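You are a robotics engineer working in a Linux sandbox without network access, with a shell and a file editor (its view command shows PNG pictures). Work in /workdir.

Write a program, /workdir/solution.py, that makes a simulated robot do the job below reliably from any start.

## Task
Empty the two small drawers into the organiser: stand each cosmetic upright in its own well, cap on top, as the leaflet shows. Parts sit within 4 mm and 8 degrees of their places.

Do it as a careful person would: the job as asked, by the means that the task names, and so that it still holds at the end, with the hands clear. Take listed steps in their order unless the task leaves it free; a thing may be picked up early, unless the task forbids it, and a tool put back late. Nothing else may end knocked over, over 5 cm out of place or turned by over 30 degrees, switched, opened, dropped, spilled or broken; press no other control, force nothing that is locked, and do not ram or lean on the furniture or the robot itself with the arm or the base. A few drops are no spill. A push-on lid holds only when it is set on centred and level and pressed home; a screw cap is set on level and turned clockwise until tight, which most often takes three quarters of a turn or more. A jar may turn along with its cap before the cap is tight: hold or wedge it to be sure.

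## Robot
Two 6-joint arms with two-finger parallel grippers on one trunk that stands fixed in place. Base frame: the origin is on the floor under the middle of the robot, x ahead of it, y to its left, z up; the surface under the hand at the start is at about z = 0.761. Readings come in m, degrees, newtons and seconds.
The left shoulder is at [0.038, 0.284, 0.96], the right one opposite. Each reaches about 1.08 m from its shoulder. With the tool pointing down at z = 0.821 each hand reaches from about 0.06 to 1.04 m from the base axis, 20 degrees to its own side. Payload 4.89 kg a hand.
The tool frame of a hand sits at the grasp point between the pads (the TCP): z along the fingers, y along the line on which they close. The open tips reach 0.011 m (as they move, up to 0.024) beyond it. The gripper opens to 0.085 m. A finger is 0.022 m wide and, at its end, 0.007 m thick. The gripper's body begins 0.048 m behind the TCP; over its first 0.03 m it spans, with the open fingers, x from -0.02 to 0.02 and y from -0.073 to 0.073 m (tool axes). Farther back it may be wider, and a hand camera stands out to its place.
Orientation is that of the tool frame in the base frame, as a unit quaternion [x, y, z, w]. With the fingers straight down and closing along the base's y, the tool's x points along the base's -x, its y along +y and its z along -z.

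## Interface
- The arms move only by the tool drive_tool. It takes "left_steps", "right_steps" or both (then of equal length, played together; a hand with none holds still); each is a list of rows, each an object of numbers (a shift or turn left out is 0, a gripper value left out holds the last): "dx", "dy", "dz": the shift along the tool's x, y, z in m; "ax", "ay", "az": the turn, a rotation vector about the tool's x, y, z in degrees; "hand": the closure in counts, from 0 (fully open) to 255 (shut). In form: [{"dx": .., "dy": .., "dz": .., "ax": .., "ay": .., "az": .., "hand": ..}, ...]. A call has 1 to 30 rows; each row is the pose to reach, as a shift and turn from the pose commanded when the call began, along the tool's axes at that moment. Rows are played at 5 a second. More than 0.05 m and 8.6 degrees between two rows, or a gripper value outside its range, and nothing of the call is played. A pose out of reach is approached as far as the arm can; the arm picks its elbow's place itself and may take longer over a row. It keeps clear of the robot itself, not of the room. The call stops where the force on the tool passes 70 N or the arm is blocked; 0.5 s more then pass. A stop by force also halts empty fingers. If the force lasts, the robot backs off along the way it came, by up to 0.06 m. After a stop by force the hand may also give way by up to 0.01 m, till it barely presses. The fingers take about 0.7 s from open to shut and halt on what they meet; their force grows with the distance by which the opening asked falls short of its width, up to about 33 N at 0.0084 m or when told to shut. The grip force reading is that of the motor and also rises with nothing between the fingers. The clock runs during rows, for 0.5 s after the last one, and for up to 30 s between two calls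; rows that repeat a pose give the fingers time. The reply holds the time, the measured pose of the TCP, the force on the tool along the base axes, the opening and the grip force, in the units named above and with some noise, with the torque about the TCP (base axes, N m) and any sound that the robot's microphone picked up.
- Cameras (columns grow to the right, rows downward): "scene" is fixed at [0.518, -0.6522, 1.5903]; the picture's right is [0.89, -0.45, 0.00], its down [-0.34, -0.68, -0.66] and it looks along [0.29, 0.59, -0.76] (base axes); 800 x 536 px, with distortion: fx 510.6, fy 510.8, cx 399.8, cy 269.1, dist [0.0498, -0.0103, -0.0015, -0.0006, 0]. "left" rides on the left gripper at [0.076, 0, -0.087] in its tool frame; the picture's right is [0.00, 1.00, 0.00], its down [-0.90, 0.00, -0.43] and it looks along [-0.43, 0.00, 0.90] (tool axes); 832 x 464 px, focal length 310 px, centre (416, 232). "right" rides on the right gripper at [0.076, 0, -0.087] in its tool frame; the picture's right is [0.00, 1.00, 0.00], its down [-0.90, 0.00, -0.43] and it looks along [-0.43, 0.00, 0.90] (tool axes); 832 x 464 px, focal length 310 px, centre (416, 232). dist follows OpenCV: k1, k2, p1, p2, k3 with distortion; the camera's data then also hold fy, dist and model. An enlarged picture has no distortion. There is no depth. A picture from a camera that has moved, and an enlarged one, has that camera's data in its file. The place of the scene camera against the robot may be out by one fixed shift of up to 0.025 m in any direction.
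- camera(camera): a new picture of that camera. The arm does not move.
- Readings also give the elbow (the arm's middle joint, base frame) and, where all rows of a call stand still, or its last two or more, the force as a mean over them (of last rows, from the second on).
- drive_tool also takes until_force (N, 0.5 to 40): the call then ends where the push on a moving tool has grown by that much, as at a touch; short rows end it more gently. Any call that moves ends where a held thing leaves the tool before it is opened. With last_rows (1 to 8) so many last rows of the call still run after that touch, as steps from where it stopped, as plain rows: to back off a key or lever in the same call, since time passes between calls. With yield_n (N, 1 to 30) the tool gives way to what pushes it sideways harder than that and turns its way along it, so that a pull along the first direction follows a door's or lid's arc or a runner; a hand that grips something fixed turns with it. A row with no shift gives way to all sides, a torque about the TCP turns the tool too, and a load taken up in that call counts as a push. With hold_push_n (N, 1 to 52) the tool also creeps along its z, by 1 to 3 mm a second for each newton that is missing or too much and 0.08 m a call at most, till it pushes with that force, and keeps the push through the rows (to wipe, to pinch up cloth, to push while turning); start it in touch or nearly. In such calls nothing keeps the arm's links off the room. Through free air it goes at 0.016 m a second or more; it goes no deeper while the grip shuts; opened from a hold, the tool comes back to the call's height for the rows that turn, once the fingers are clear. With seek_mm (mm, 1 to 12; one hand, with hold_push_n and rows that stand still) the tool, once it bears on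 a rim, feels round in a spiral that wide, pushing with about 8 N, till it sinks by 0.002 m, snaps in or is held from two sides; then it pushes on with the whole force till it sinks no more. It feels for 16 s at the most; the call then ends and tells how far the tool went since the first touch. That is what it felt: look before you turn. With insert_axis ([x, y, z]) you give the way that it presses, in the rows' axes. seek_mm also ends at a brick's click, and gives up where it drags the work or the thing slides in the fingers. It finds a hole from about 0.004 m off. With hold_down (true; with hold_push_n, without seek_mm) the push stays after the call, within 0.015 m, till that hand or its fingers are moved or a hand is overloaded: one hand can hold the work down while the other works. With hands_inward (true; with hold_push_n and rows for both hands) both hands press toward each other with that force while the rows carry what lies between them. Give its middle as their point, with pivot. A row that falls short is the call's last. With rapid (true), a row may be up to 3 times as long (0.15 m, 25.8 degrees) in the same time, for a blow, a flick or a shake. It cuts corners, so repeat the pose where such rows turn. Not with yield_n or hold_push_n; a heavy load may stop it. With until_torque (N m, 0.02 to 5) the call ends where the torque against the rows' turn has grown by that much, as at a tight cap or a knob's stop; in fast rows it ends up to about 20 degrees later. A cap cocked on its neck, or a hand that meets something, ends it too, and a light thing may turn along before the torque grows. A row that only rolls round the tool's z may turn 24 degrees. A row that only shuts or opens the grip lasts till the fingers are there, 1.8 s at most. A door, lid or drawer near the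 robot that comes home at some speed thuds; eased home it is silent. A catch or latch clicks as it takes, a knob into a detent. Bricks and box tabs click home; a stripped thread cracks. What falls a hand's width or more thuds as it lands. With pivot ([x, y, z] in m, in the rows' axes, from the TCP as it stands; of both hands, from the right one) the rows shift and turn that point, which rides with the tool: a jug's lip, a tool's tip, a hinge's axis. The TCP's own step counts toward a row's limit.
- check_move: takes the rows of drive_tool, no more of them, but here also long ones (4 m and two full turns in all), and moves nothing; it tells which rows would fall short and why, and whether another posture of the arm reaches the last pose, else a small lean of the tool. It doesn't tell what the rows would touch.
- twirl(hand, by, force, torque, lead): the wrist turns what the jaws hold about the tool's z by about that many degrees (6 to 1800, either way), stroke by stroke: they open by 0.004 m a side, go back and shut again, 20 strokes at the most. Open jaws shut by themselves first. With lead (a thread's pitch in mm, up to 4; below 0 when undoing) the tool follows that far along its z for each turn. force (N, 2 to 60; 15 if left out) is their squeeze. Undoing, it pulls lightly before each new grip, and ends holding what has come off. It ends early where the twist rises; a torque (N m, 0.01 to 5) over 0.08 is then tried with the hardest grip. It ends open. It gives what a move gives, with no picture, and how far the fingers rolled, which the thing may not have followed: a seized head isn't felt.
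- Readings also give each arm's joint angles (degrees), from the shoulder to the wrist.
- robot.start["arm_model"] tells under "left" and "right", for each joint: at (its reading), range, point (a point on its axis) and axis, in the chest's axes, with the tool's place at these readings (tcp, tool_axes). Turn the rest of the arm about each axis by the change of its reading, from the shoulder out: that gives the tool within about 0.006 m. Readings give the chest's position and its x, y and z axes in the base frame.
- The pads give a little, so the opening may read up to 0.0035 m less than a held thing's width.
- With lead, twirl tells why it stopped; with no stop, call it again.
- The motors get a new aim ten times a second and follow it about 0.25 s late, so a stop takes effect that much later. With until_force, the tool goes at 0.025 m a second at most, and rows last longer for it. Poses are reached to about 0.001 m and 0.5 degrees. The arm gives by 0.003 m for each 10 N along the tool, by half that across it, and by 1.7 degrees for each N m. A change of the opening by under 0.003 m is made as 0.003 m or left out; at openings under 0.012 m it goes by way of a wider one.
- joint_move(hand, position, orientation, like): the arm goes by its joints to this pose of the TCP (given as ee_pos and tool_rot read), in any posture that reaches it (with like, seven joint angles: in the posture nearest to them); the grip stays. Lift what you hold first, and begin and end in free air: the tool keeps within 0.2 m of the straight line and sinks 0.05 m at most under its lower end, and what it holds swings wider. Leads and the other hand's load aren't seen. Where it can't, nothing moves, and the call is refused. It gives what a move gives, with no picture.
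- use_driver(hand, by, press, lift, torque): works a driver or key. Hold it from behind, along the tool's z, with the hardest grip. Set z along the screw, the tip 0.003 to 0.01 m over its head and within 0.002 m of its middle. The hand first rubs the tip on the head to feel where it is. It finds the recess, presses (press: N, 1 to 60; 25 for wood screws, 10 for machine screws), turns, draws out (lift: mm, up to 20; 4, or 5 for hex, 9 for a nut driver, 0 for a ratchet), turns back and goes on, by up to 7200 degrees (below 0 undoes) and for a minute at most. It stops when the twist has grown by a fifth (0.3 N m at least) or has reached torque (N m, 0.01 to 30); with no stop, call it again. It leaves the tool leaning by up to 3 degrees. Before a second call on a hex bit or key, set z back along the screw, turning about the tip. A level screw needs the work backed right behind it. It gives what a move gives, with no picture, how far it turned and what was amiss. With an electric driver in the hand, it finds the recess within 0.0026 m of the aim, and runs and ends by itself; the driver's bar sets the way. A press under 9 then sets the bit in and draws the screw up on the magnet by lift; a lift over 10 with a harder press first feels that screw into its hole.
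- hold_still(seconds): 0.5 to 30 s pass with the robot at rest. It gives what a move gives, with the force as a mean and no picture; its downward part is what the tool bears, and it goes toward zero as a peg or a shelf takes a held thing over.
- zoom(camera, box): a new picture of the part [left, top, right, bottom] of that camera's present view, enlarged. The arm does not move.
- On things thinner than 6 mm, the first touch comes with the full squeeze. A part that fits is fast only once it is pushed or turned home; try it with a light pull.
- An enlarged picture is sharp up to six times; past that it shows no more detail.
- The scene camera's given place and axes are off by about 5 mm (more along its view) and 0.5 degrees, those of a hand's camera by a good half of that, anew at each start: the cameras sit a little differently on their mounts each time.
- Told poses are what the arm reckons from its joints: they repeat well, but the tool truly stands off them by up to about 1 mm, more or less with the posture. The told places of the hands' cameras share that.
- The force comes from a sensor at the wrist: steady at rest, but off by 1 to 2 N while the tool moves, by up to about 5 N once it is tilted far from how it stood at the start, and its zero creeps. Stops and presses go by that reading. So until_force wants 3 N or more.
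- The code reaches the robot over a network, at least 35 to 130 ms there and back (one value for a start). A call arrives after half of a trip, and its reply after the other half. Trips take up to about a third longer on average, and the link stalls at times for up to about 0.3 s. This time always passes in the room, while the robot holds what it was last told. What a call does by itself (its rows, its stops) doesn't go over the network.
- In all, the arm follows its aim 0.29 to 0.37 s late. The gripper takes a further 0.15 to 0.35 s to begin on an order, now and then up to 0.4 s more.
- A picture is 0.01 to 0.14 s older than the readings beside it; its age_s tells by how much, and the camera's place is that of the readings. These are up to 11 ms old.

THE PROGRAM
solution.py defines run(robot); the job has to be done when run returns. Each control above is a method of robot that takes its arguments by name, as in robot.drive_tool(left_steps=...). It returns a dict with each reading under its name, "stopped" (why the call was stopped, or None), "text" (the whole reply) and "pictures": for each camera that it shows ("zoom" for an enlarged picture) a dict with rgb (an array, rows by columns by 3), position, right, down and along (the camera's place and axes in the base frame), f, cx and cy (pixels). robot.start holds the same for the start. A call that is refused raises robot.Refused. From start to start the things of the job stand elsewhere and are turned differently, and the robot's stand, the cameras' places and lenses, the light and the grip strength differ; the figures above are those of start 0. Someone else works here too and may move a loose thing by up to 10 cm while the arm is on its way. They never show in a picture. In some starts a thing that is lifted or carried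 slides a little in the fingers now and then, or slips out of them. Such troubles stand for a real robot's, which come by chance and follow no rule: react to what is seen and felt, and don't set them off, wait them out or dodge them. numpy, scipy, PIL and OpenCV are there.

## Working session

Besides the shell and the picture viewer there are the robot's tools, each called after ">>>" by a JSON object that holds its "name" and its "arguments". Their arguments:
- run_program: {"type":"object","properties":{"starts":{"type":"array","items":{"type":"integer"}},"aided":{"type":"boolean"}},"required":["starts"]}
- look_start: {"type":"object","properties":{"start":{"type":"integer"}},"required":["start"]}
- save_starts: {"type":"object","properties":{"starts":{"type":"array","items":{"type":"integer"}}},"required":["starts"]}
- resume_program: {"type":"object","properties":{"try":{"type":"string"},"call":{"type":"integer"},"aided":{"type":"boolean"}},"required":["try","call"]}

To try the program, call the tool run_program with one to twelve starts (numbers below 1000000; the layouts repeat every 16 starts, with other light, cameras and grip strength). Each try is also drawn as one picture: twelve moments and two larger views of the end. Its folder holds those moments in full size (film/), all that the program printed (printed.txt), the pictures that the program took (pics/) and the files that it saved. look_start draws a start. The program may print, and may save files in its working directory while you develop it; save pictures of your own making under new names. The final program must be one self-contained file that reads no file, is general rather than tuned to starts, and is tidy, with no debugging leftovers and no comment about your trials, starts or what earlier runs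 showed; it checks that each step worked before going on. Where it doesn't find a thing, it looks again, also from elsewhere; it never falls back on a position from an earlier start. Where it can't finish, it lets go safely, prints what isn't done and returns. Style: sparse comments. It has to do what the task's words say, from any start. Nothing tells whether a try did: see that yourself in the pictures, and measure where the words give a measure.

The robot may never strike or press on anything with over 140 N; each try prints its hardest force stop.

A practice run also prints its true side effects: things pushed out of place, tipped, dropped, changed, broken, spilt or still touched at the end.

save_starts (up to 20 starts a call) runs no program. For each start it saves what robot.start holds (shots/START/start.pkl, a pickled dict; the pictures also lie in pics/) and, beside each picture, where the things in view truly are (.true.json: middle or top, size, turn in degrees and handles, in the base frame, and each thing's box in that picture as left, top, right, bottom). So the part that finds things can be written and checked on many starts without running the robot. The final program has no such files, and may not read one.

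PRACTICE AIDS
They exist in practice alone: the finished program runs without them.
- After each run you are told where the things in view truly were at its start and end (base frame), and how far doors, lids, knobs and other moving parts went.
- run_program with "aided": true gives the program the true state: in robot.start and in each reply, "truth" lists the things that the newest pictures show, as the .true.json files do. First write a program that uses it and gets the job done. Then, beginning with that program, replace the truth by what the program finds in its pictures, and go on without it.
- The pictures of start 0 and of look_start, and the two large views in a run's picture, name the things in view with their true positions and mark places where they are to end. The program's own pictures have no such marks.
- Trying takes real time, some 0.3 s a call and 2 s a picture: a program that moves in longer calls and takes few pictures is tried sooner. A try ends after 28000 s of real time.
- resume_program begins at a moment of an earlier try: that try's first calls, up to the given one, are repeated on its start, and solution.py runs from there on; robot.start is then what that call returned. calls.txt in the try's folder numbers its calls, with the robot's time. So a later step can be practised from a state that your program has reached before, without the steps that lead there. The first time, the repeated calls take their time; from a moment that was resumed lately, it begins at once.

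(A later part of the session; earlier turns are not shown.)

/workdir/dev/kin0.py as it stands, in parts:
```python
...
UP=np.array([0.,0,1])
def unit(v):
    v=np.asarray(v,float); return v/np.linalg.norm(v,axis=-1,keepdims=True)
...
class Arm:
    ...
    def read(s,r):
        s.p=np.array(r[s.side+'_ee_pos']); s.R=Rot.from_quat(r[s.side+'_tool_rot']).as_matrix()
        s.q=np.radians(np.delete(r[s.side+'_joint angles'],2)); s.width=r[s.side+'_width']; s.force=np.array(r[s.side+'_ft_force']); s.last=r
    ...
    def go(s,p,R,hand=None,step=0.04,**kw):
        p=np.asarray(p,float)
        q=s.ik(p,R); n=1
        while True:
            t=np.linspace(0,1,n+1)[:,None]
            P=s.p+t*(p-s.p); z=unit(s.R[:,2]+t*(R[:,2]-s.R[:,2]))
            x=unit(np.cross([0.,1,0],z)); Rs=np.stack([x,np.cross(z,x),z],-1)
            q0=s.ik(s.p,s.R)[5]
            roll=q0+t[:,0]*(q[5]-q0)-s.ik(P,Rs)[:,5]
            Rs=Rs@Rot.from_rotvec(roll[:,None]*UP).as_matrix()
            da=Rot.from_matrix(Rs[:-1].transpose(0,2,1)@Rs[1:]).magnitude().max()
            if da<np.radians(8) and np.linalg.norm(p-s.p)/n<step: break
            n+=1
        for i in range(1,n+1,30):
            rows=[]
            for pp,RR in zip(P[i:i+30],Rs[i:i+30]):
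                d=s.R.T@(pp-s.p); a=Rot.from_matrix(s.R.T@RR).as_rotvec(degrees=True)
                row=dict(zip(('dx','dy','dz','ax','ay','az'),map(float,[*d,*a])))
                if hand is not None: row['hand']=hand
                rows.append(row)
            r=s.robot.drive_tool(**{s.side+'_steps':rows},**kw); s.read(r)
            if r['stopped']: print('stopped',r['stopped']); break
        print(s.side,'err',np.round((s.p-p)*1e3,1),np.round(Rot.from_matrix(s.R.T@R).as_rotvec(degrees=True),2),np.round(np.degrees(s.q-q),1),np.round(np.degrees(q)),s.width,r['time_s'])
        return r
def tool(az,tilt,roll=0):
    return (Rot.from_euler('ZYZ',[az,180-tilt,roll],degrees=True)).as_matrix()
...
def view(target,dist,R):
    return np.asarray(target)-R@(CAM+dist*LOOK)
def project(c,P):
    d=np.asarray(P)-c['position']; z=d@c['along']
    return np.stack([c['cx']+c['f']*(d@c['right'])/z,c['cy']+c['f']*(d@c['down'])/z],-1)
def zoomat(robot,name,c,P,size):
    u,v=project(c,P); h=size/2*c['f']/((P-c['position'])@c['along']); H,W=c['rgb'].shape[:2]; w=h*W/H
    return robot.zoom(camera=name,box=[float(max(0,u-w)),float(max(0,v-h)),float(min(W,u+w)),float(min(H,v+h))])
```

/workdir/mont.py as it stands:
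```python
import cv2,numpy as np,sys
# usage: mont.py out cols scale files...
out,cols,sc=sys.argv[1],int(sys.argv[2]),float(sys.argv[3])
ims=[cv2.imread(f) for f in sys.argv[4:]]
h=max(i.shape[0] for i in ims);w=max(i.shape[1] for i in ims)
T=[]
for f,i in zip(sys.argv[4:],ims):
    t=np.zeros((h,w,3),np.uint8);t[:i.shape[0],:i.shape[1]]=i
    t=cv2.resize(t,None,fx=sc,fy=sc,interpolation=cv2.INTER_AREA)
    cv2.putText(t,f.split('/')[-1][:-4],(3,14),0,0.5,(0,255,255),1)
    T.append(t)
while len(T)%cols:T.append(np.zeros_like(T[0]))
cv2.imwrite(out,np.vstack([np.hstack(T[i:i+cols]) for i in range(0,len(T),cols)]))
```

View /workdir/m.png

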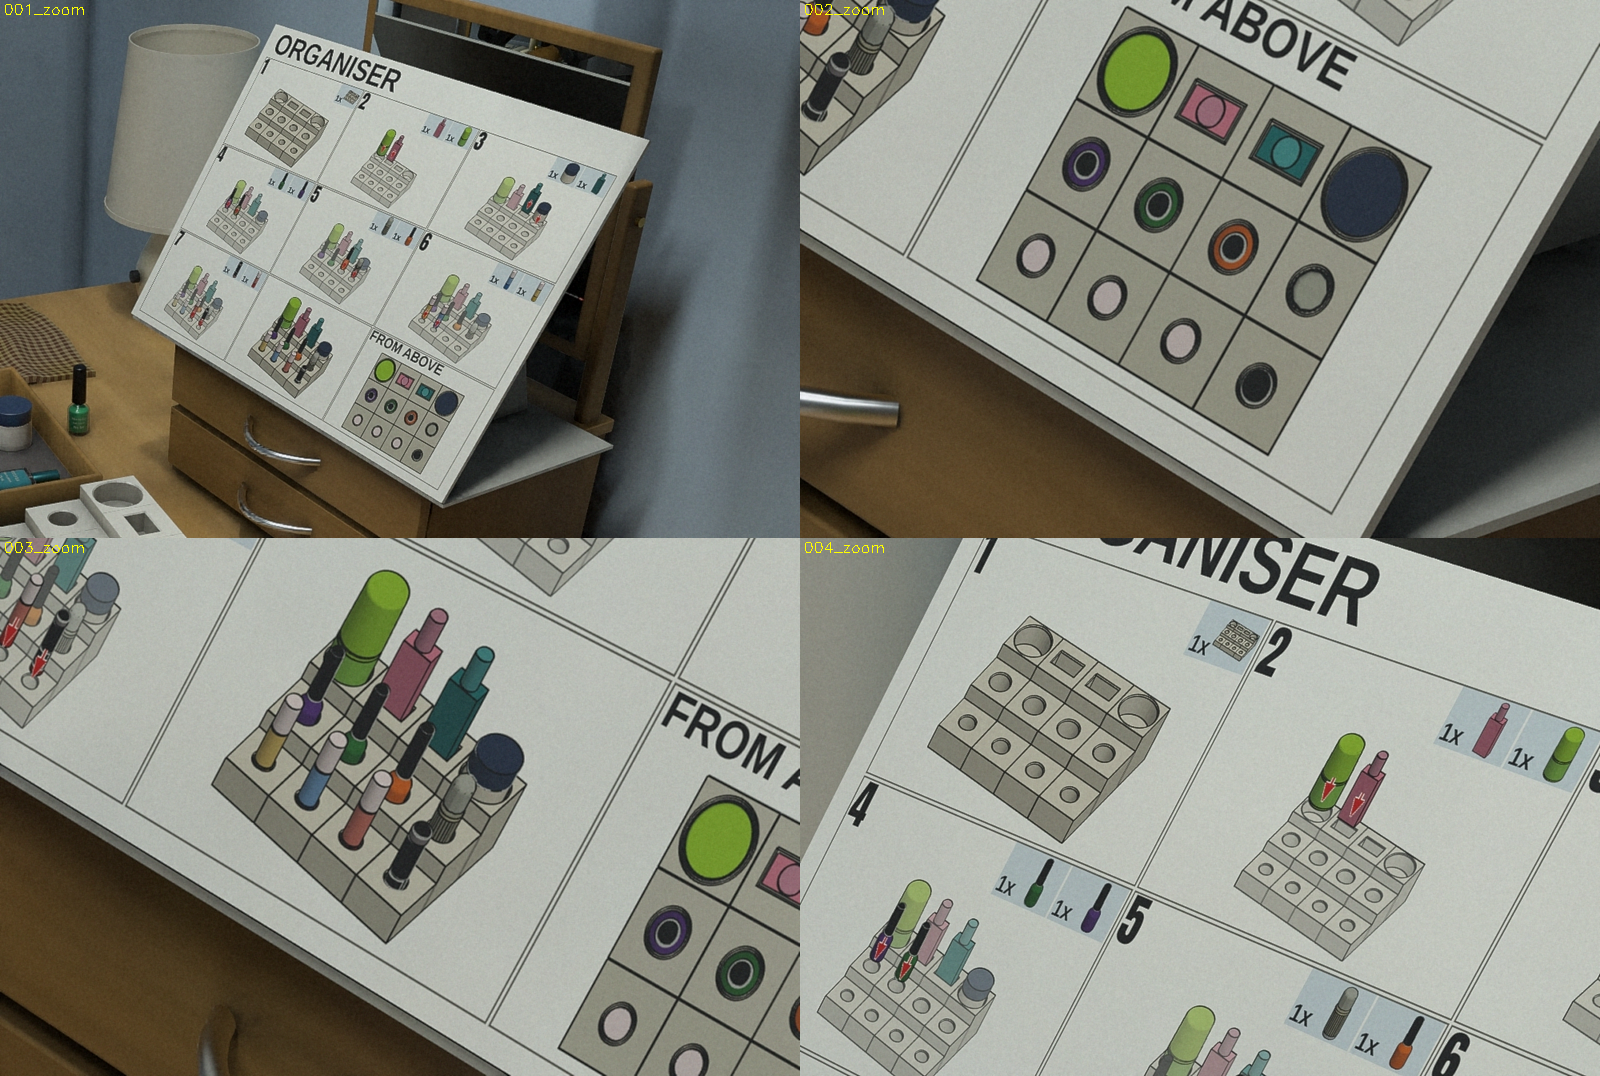

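View /workdir/m1.png

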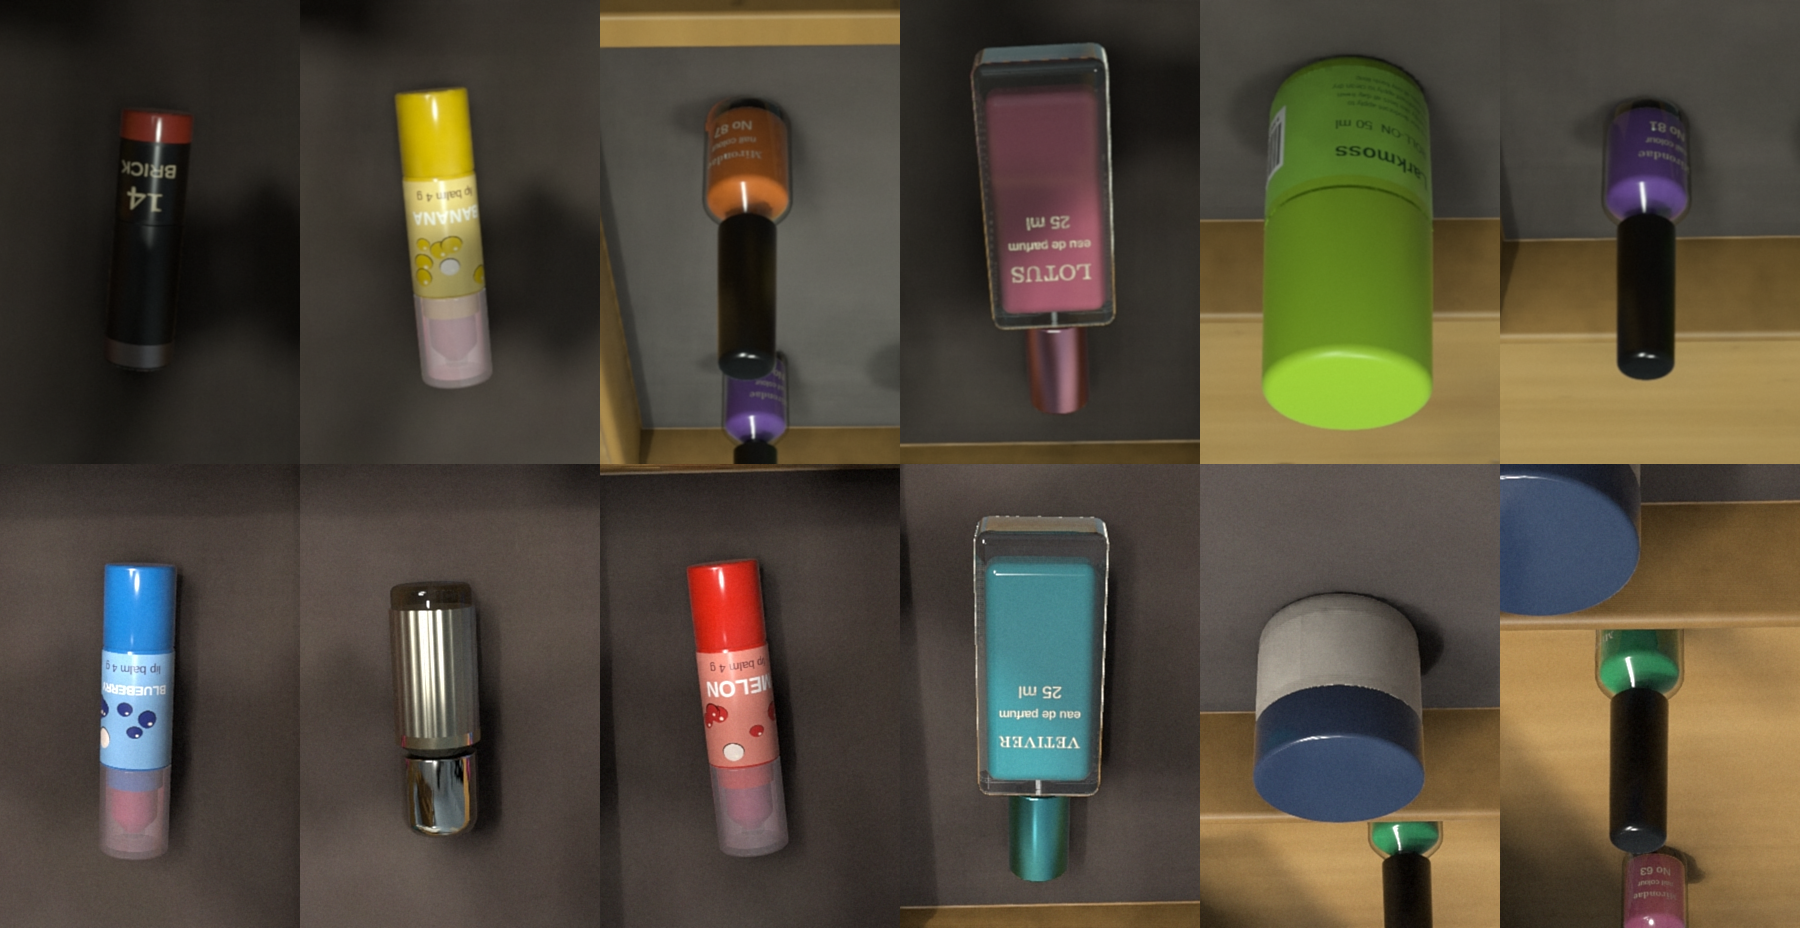

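```bash
cd /workdir; P=runs/003_start3/pics; ls $P | grep png | tr '\n' ' '; python3 mont.py m.png 2 1 $(ls $P/*.png | sed -n '4,9p')
```

```text
000_left.png 000_right.png 000_scene.png 002_right.png 003_zoom.png 005_right.png 007_zoom.png 009_right.png 010_zoom.png 013_right.png 014_zoom.png 018_right.png 019_zoom.png 022_right.png 023_zoom.png 025_right.png 026_zoom.png 028_right.png 029_zoom.png 032_right.png 033_zoom.png 035_right.png 036_zoom.png 038_right.png 039_zoom.png 042_left.png 043_zoom.png 045_left.png 046_zoom.png 048_left.png 049_zoom.png 052_left.png 053_zoom.png 055_left.png 056_zoom.png 059_left.png 060_zoom.png 
```

View /workdir/m.png

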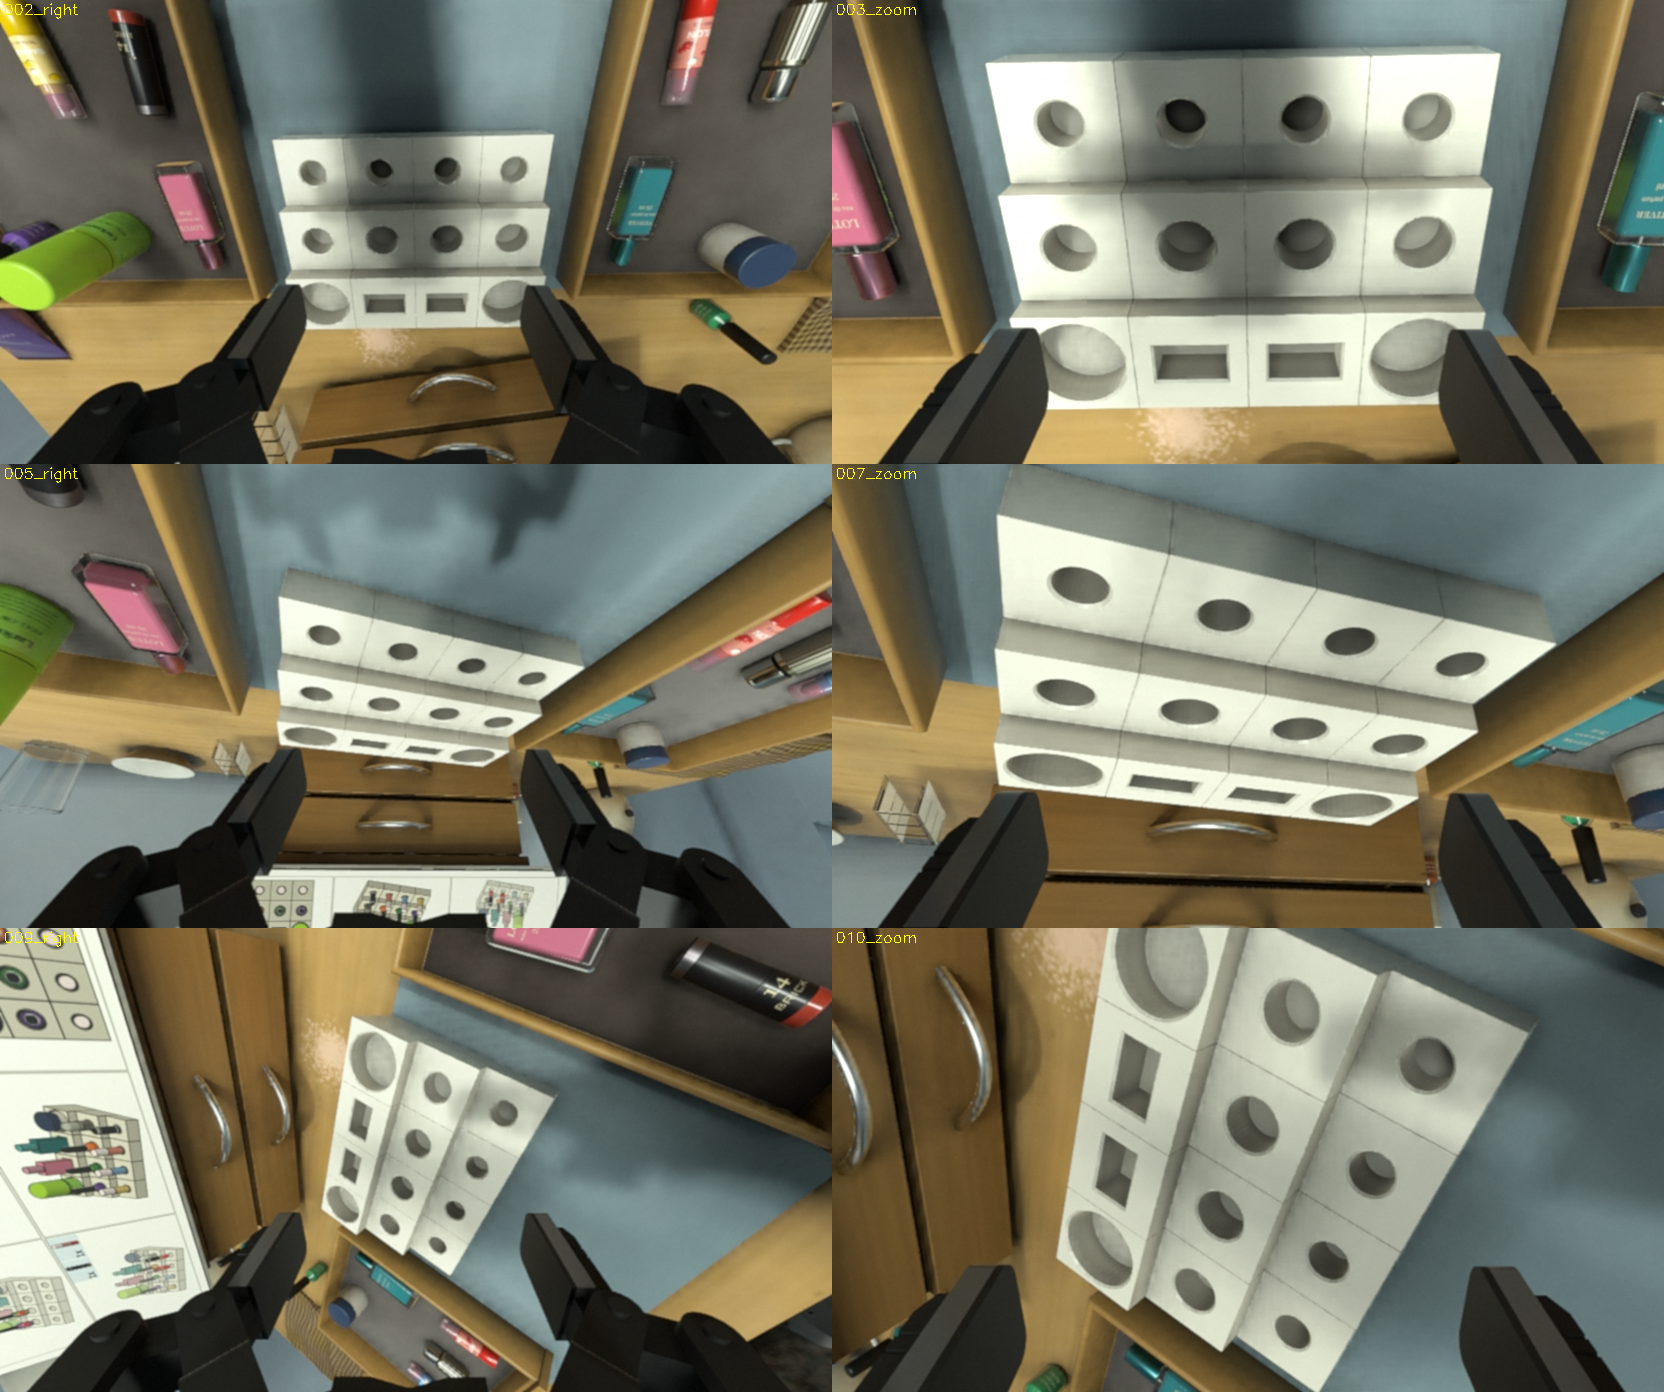

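```bash
cd /workdir; cat dev/kin0.py > solution.py; cat >> solution.py <<'E'
def run(robot):
    T={t['name']:t for t in robot.start['truth']}
    L,R=Arm(robot,'left'),Arm(robot,'right')
    o=np.array(T['cosmetics organiser']['centre'])
    sc=robot.start['pictures']['scene']
    out=[]
    def keep(tag,a,r):
        c=dict(list(r['pictures'].values())[0]); c['rgb']=cv2.imencode('.png',c['rgb'])[1]; c.update(tag=tag,p=a.p,R=a.R,w=a.width,side=a.side); out.append(c)
    p=np.array([0.6,0.2,1.0]); los=unit(p-sc['position']); z=unit(-UP+los*(los@UP)); y=los; x=np.cross(y,z)
    Q=np.stack([x,y,z],1)
    for roll,hands in ((0,(0,255)),(90,(0,100,150,190,255))):
        for h in hands:
            L.go(p,Q@Rot.from_euler('z',roll,degrees=True).as_matrix(),hand=h)
            L.read(robot.hold_still(seconds=1.0))
            keep('grip',L,zoomat(robot,'scene',sc,p-z*.07,0.24))
        keep('arm',L,zoomat(robot,'scene',sc,p-z*.14,0.45))
    for az,tilt,roll,d in [(0,-10,0,.27),(20,25,0,.30),(20,10,-90,.3),(20,10,90,.3),(20,25,-160,.27)]:
        Q=tool(az,tilt,roll); R.go(view(o,d,Q),Q); R.read(robot.hold_still(seconds=0.5)); r=robot.camera(camera='right'); keep('org',R,r); c=r['pictures']['right']
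        for dx in (-.04,.04):
          for dy in (-.054,.054):
            keep('orgz',R,zoomat(robot,'right',c,o+[dx,dy,0.012+dx/4],0.11))
    pickle.dump(out,open('meas.pkl','wb'))
E
```

```text
(no output)
```

>>> {"name": "run_program", "arguments": {"starts": [3], "aided": true}}

```text
start 3: the program crashed; ended at 12 s after 11 calls; force stops 0; side effects: none; picture: runs/004_start3/film.png
truly, at the start (base frame, m): cosmetics organiser middle [0.87, -0.127, 0.799], turned -89.0 degrees; banana lip balm middle [0.74, -0.4, 0.785], turned -85.0 degrees; blueberry lip balm middle [0.728, 0.215, 0.785], turned -92.0 degrees; melon lip balm middle [0.728, 0.068, 0.785], turned -84.0 degrees; brick lipstick middle [0.741, -0.329, 0.785], turned -95.0 degrees; lilac nail varnish middle [0.88, -0.474, 0.815], turned -119.0 degrees; mint nail varnish middle [0.971, 0.187, 0.804], turned -17.0 degrees; apricot nail varnish middle [0.745, -0.477, 0.815], turned -69.0 degrees; musk oil roller middle [0.731, 0.14, 0.787], turned -88.0 degrees; lime roll-on middle [0.88, -0.399, 0.821], turned -119.0 degrees; lotus cologne middle [0.862, -0.325, 0.785], turned -87.0 degrees; vetiver cologne middle [0.856, 0.069, 0.785], turned -91.0 degrees; night cream jar middle [0.889, 0.166, 0.799], turned 116.0 degrees; small drawer middle [0.782, 0.143, 0.794], turned -89.0 degrees; checked cloth middle [0.93, 0.412, 0.768], its own corners [[0.832, 0.296, 0.769], [1.038, 0.306, 0.769], [1.024, 0.52, 0.77], [0.816, 0.507, 0.768]], 98% lying open; small drawer middle [0.794, -0.401, 0.794], turned -89.0 degrees
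truly, at the end (base frame, m): cosmetics organiser middle [0.87, -0.127, 0.799], turned -89.0 degrees; banana lip balm middle [0.74, -0.4, 0.785], turned -85.0 degrees; blueberry lip balm middle [0.728, 0.215, 0.785], turned -92.0 degrees; melon lip balm middle [0.728, 0.068, 0.785], turned -84.0 degrees; brick lipstick middle [0.741, -0.329, 0.785], turned -95.0 degrees; lilac nail varnish middle [0.88, -0.474, 0.815], turned -119.0 degrees; mint nail varnish middle [0.971, 0.187, 0.804], turned -17.0 degrees; apricot nail varnish middle [0.745, -0.477, 0.815], turned -69.0 degrees; musk oil roller middle [0.731, 0.14, 0.787], turned -88.0 degrees; lime roll-on middle [0.88, -0.399, 0.821], turned -119.0 degrees; lotus cologne middle [0.862, -0.325, 0.785], turned -87.0 degrees; vetiver cologne middle [0.856, 0.069, 0.785], turned -91.0 degrees; night cream jar middle [0.889, 0.166, 0.799], turned 116.0 degrees; small drawer middle [0.782, 0.143, 0.794], turned -89.0 degrees; small drawer middle [0.794, -0.401, 0.794], turned -89.0 degrees; grey work board middle [0.792, -0.129, 0.768], turned -89.0 degrees
left err [-0.2 -0.2  0.1] [ 0.09 -0.07 12.48] [ 0.1  0.  -0.2 -0.2  0.1 12.4] [ -0.  12. 100. 110.  69.  -6.] 0.0851 1.4
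left err [-0.2  0.1 -0.6] [-0.12  0.34 12.75] [-0.  -0.2  0.3  0.6 -0.1 12.9] [ -0.  12. 100. 110.  69.  -6.] 0.0 5.0
left err [-0.2  0.3 -0.1] [-3.1000e-01  7.0000e-02 -1.6757e+02] [ 1.000e-01  0.000e+00 -1.000e-01 -1.000e-01  2.000e-01  1.923e+02] [ -0.  12. 100. 110.  69. -96.] 0.0851 10.2
Traceback (most recent call last):
  File "solution.py", line 81, in run
    L.go(p,Q@Rot.from_euler('z',roll,degrees=True).as_matrix(),hand=h)
    ~~~~^^^^^^^^^^^^^^^^^^^^^^^^^^^^^^^^^^^^^^^^^^^^^^^^^^^^^^^^^^^^^^
  File "solution.py", line 54, in go
    r=s.robot.drive_tool(**{s.side+'_steps':rows},**kw); s.read(r)
Refused: row 1 steps farther than a row can; nothing moved
```

```bash
cd /workdir; sed -i 's/Rot.from_rotvec(roll\[:,None\]\*UP)/Rot.from_rotvec(s.sign*roll[:,None]*UP)/' dev/kin0.py solution.py
```

```text
(no output)
```

>>> {"name": "run_program", "arguments": {"starts": [3], "aided": true}}

```text
start 3: the program ran to its end; ended at 55 s after 59 calls; force stops 0; side effects: none; picture: runs/005_start3/film.png
truly, at the start (base frame, m): cosmetics organiser middle [0.87, -0.127, 0.799], turned -89.0 degrees; banana lip balm middle [0.74, -0.4, 0.785], turned -85.0 degrees; blueberry lip balm middle [0.728, 0.215, 0.785], turned -92.0 degrees; melon lip balm middle [0.728, 0.068, 0.785], turned -84.0 degrees; brick lipstick middle [0.741, -0.329, 0.785], turned -95.0 degrees; lilac nail varnish middle [0.88, -0.474, 0.815], turned -119.0 degrees; mint nail varnish middle [0.971, 0.187, 0.804], turned -17.0 degrees; apricot nail varnish middle [0.745, -0.477, 0.815], turned -69.0 degrees; musk oil roller middle [0.731, 0.14, 0.787], turned -88.0 degrees; lime roll-on middle [0.88, -0.399, 0.821], turned -119.0 degrees; lotus cologne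 middle [0.862, -0.325, 0.785], turned -87.0 degrees; vetiver cologne middle [0.856, 0.069, 0.785], turned -91.0 degrees; night cream jar middle [0.889, 0.166, 0.799], turned 116.0 degrees; small drawer middle [0.782, 0.143, 0.794], turned -89.0 degrees; checked cloth middle [0.93, 0.412, 0.768], its own corners [[0.832, 0.296, 0.769], [1.038, 0.306, 0.769], [1.024, 0.52, 0.77], [0.816, 0.507, 0.768]], 98% lying open; small drawer middle [0.794, -0.401, 0.794], turned -89.0 degrees
truly, at the end (base frame, m): cosmetics organiser middle [0.87, -0.127, 0.799], turned -89.0 degrees; banana lip balm middle [0.74, -0.4, 0.785], turned -85.0 degrees; blueberry lip balm middle [0.728, 0.215, 0.785], turned -92.0 degrees; melon lip balm middle [0.728, 0.068, 0.785], turned -84.0 degrees; brick lipstick middle [0.741, -0.329, 0.785], turned -95.0 degrees; lilac nail varnish middle [0.88, -0.474, 0.815], turned -119.0 degrees; mint nail varnish middle [0.971, 0.187, 0.804], turned -17.0 degrees; apricot nail varnish middle [0.745, -0.477, 0.815], turned -69.0 degrees; musk oil roller middle [0.731, 0.14, 0.787], turned -88.0 degrees; lime roll-on middle [0.88, -0.399, 0.821], turned -119.0 degrees; lotus cologne middle [0.862, -0.325, 0.785], turned -87.0 degrees; vetiver cologne middle [0.856, 0.069, 0.785], turned -91.0 degrees; night cream jar middle [0.889, 0.166, 0.799], turned 116.0 degrees; grey work board middle [0.792, -0.129, 0.768], turned -89.0 degrees; small drawer middle [0.782, 0.143, 0.794], turned -89.0 degrees; organiser leaflet middle [1.134, -0.071, 1.058], turned -78.0 degrees
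left err [0.3 0.1 0. ] [-0.13  0.07  0.09] [-0.   0.  -0.1 -0.1 -0.1  0. ] [ -0.  12. 100. 110.  69.  -6.] 0.0851 1.3
left err [-0.5  0.2 -0.7] [-0.13 -0.07 -0.01] [-0.   0.   0.  -0.1 -0.1  0. ] [ -0.  12. 100. 110.  69.  -6.] 0.0 4.6
left err [-0.1  0.   0.1] [ 0.23 -0.3  -0.16] [ 0.1 -0.1  0.1  0.3  0.2  0. ] [ -0.  12. 100. 110.  69. -96.] 0.0851 9.7
left err [-0.1  0.   0.1] [ 0.17 -0.23 -0.07] [ 0.1 -0.2  0.1  0.3  0.2  0.1] [ -0.  12. 100. 110.  69. -96.] 0.0522 13.0
left err [0.  0.  0.2] [-0.36  0.22  0.11] [-0.   0.1 -0.3 -0.6 -0.2 -0.1] [ -0.  12. 100. 110.  69. -96.] 0.0353 16.3
left err [-0.1 -0.1  0.2] [ 0.07 -0.13 -0.14] [ 0.1 -0.2  0.1  0.3  0.1  0.1] [ -0.  12. 100. 110.  69. -96.] 0.022 19.6
left err [-0.1 -0.1  0.2] [ 0.07 -0.13 -0.14] [ 0.1 -0.2  0.1  0.3  0.1  0.1] [ -0.  12. 100. 110.  69. -96.] 0.0 22.9
right err [-3.2 -1.1  0.9] [-0.02  0.36  0.23] [ 0.  -2.3  4.4  2.6  0.  -0.1] [11. 72.  0. 62. 88. 10.] 0.0851 27.6
right err [-0.5 -0.1 -0.1] [-0.03  0.1  -0.3 ] [-0.  -0.1  0.1  0.2 -0.   0.2] [  8.  28.  95. 148.  85. -11.] 0.0851 31.4
right err [-0.2  0.8  0.5] [-0.03 -0.1   0.2 ] [ 0.1  0.  -0.1  0.   0.1 -0.1] [   6.   44.   56.  109.   88. -104.] 0.0851 36.3
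right err [-0.2 -0.1  0.4] [-0.11 -0.08  0.09] [-0.1 -0.1 -0.1 -0.2 -0.1 -0.1] [ 14.  44.  56. 110.  89.  84.] 0.0851 43.4
right err [ 0.4 -0.   0. ] [-0.06  0.02 -0.25] [ 0.   0.1 -0.2 -0.2 -0.   0.3] [   8.   39.   75.  138.   85. -171.] 0.0851 53.0
```

```bash
cd /workdir; ls runs/005_start3; cat > dev/g.py <<'E'
import pickle,sys; sys.path.insert(0,'dev')
from kin0 import *
D=pickle.load(open('runs/005_start3/meas.pkl','rb'))
for c in D: c['rgb']=cv2.imdecode(c['rgb'],1)
def rect(c,ax,half,z0,z1,s):
    a=np.arange(-half,half,s); z=np.arange(z0,z1,s); A,Z=np.meshgrid(a,z)
    P=c['p']+A[...,None]*c['R'][:,ax]+Z[...,None]*c['R'][:,2]
    uv=project(c,P).astype(np.float32); im=cv2.remap(c['rgb'],uv[...,0],uv[...,1],1)[...,::-1]
    im=(255*(im/255.)**0.55).astype(np.uint8).copy()
    for v in np.arange(-.3,.3,.02):
        u=int((v+half)/s); cv2.line(im,(u,0),(u,2000),(0,160,0) if abs(v)>1e-6 else (0,0,255),1); cv2.putText(im,f'{v*1e3:.0f}',(u+1,10),0,.35,(0,0,255))
        u=int((v-z0)/s); cv2.line(im,(0,u),(2000,u),(0,160,0) if abs(v)>1e-6 else (0,0,255),1); cv2.putText(im,f'{v*1e3:.0f}',(0,u-2),0,.35,(0,0,255))
    return im
G=[c for c in D if c['tag']=='grip']; A=[c for c in D if c['tag']=='arm']
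r1=np.hstack([rect(G[i],1,.09,-.14,.05,.0004) for i in (2,3,4,5)])
r2=np.hstack([rect(A[0],0,.14,-.33,.05,.0005),rect(A[1],1,.14,-.33,.05,.0005)])
W=max(r1.shape[1],r2.shape[1]); pad=lambda r:np.pad(r,((0,0),(0,W-r.shape[1]),(0,0)))
cv2.imwrite('m.png',np.vstack([pad(r1),pad(r2)]))
E
python3 dev/g.py; grep -h -o '{"name": "[a-z -]*"' shots/*/pics/*.true.json | sort | uniq -c
```

```text
calls.txt
film
film.png
meas.pkl
pics
printed.txt
solution.py
     48 {"name": "apricot nail varnish"
     48 {"name": "banana lip balm"
     48 {"name": "blueberry lip balm"
     48 {"name": "brick lipstick"
     15 {"name": "checked cloth"
     48 {"name": "cosmetics organiser"
      3 {"name": "face wash tube cap"
     36 {"name": "grey work board"
     48 {"name": "lilac nail varnish"
     48 {"name": "lime roll-on"
     48 {"name": "lotus cologne"
     48 {"name": "melon lip balm"
     48 {"name": "mint nail varnish"
     48 {"name": "musk oil roller"
     48 {"name": "night cream jar"
     87 {"name": "small drawer"
     48 {"name": "vetiver cologne"
```

View /workdir/m.png

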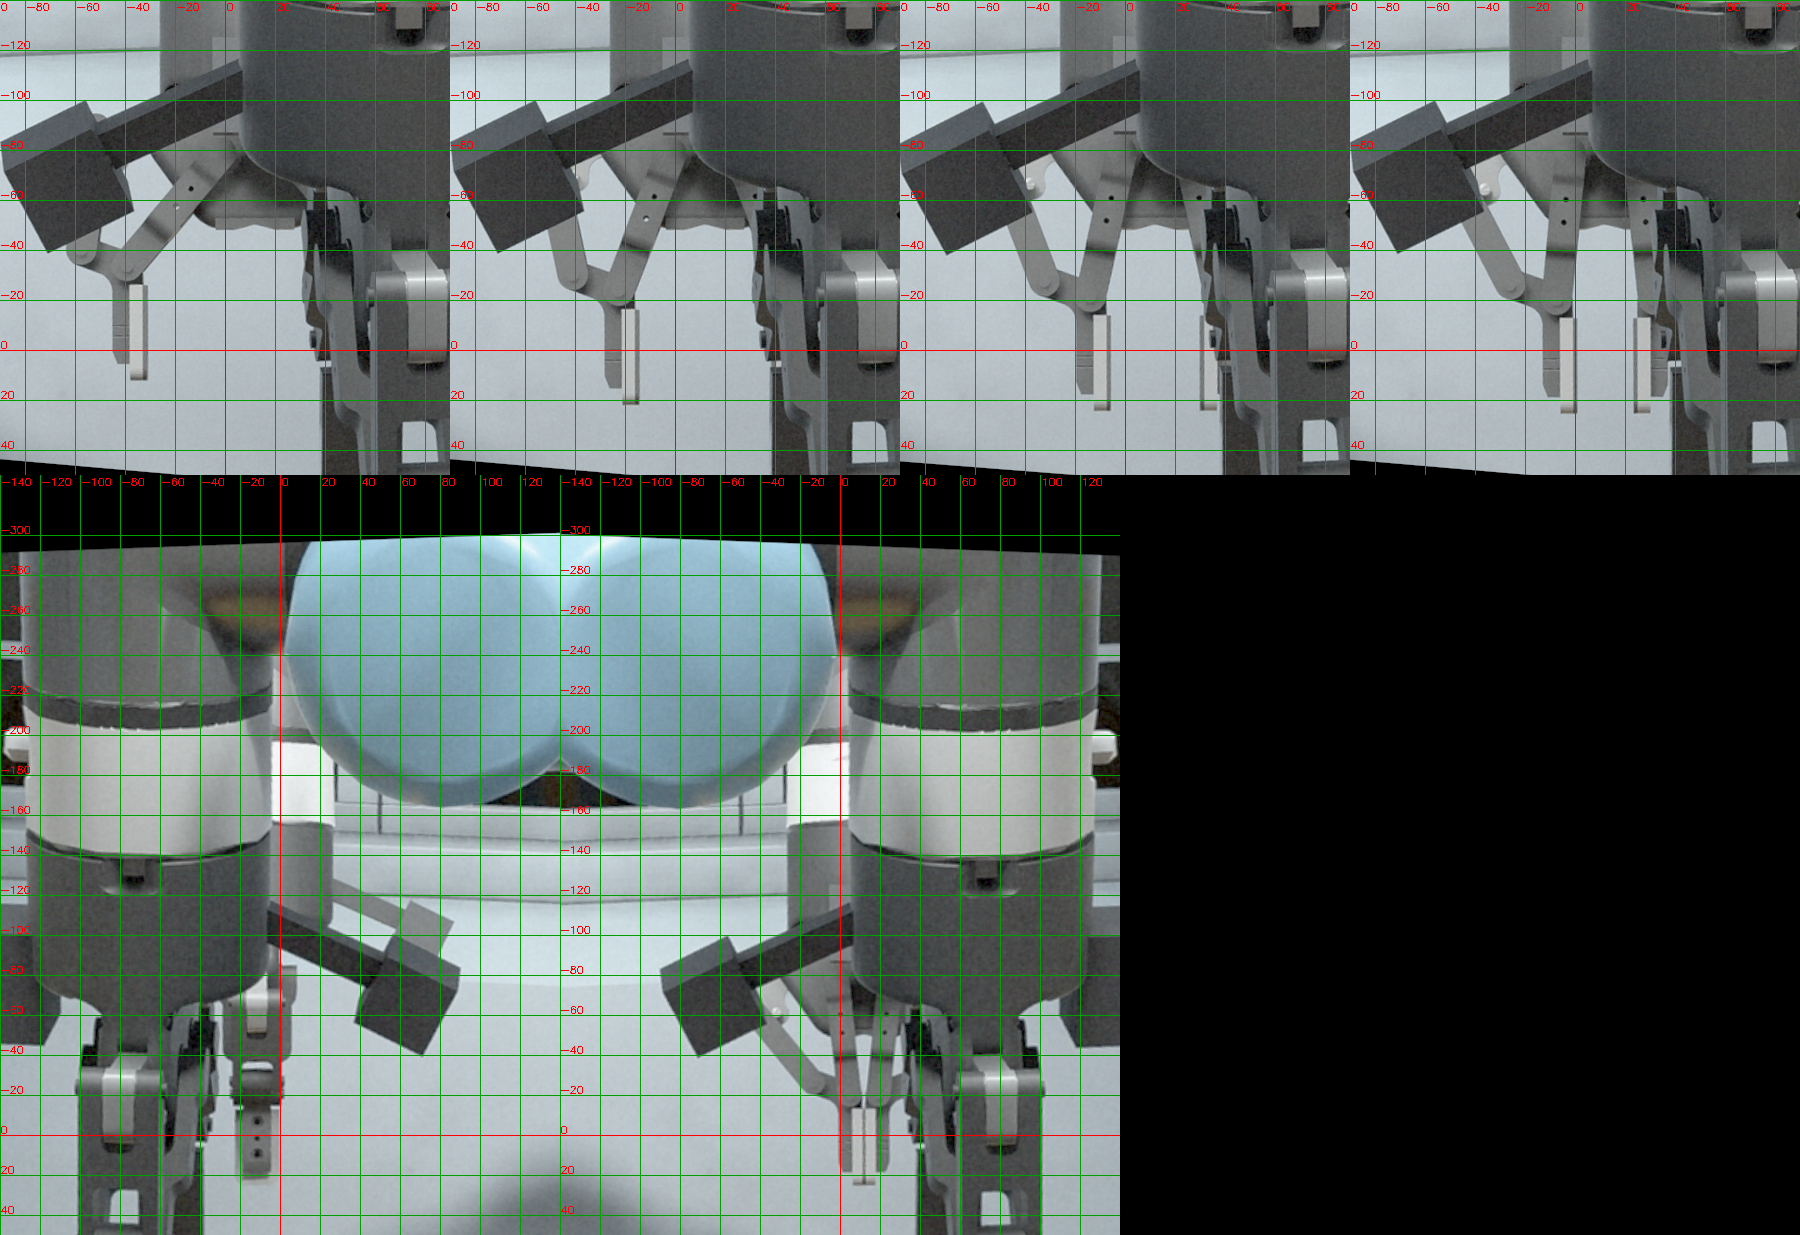

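```bash
cd /workdir; cat > dev/g2.py <<'E'
import pickle,sys; sys.path.insert(0,'dev')
from kin0 import *
D=pickle.load(open('runs/005_start3/meas.pkl','rb'))
for c in D: c['rgb']=cv2.imdecode(c['rgb'],1)
Z=[c for c in D if c['tag']=='orgz']
T=[Z[i]['rgb'][...,::-1] for i in (16,17,18,19)]
T=[cv2.resize(t,(832,464)) for t in T]
cv2.imwrite('m.png',np.vstack([np.hstack(T[:2]),np.hstack(T[2:])]))
for c in D:
    if c['tag']=='org':
        C=np.stack([c['right'],c['down'],c['along']],1)
        print(np.round(c['R'].T@(c['position']-c['p']),4),np.round(c['R'].T@C,4).ravel())
print([(c['f'],c['cx'],c['cy'],c['rgb'].shape) for c in Z[:4]])
E
python3 dev/g2.py
```

```text
[ 0.0753  0.0003 -0.0859] [-2.000e-04 -9.023e-01 -4.312e-01  1.000e+00 -3.000e-04  1.000e-04
 -3.000e-04 -4.312e-01  9.023e-01]
[ 0.0755  0.     -0.0858] [ 1.800e-03 -9.021e-01 -4.315e-01  1.000e+00  1.600e-03  8.000e-04
 -0.000e+00 -4.315e-01  9.021e-01]
[ 0.0753  0.0002 -0.086 ] [ 0.0013 -0.9025 -0.4307  1.      0.002  -0.0014  0.002  -0.4307  0.9026]
[ 0.0752 -0.0002 -0.086 ] [ 1.000e-03 -9.019e-01 -4.318e-01  1.000e+00  3.000e-04  1.600e-03
 -1.300e-03 -4.319e-01  9.019e-01]
[ 0.0754  0.0001 -0.0859] [ 4.0000e-04 -9.0220e-01 -4.3140e-01  1.0001e+00  7.0000e-04 -5.0000e-04
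  6.0000e-04 -4.3150e-01  9.0220e-01]
[(1086.3, 639.4, 385.8, (464, 832, 3)), (1087.2, 184.0, 384.3, (464, 832, 3)), (1097.6, 640.7, 38.0, (464, 832, 3)), (1098.5, 185.1, 36.6, (464, 832, 3))]
```

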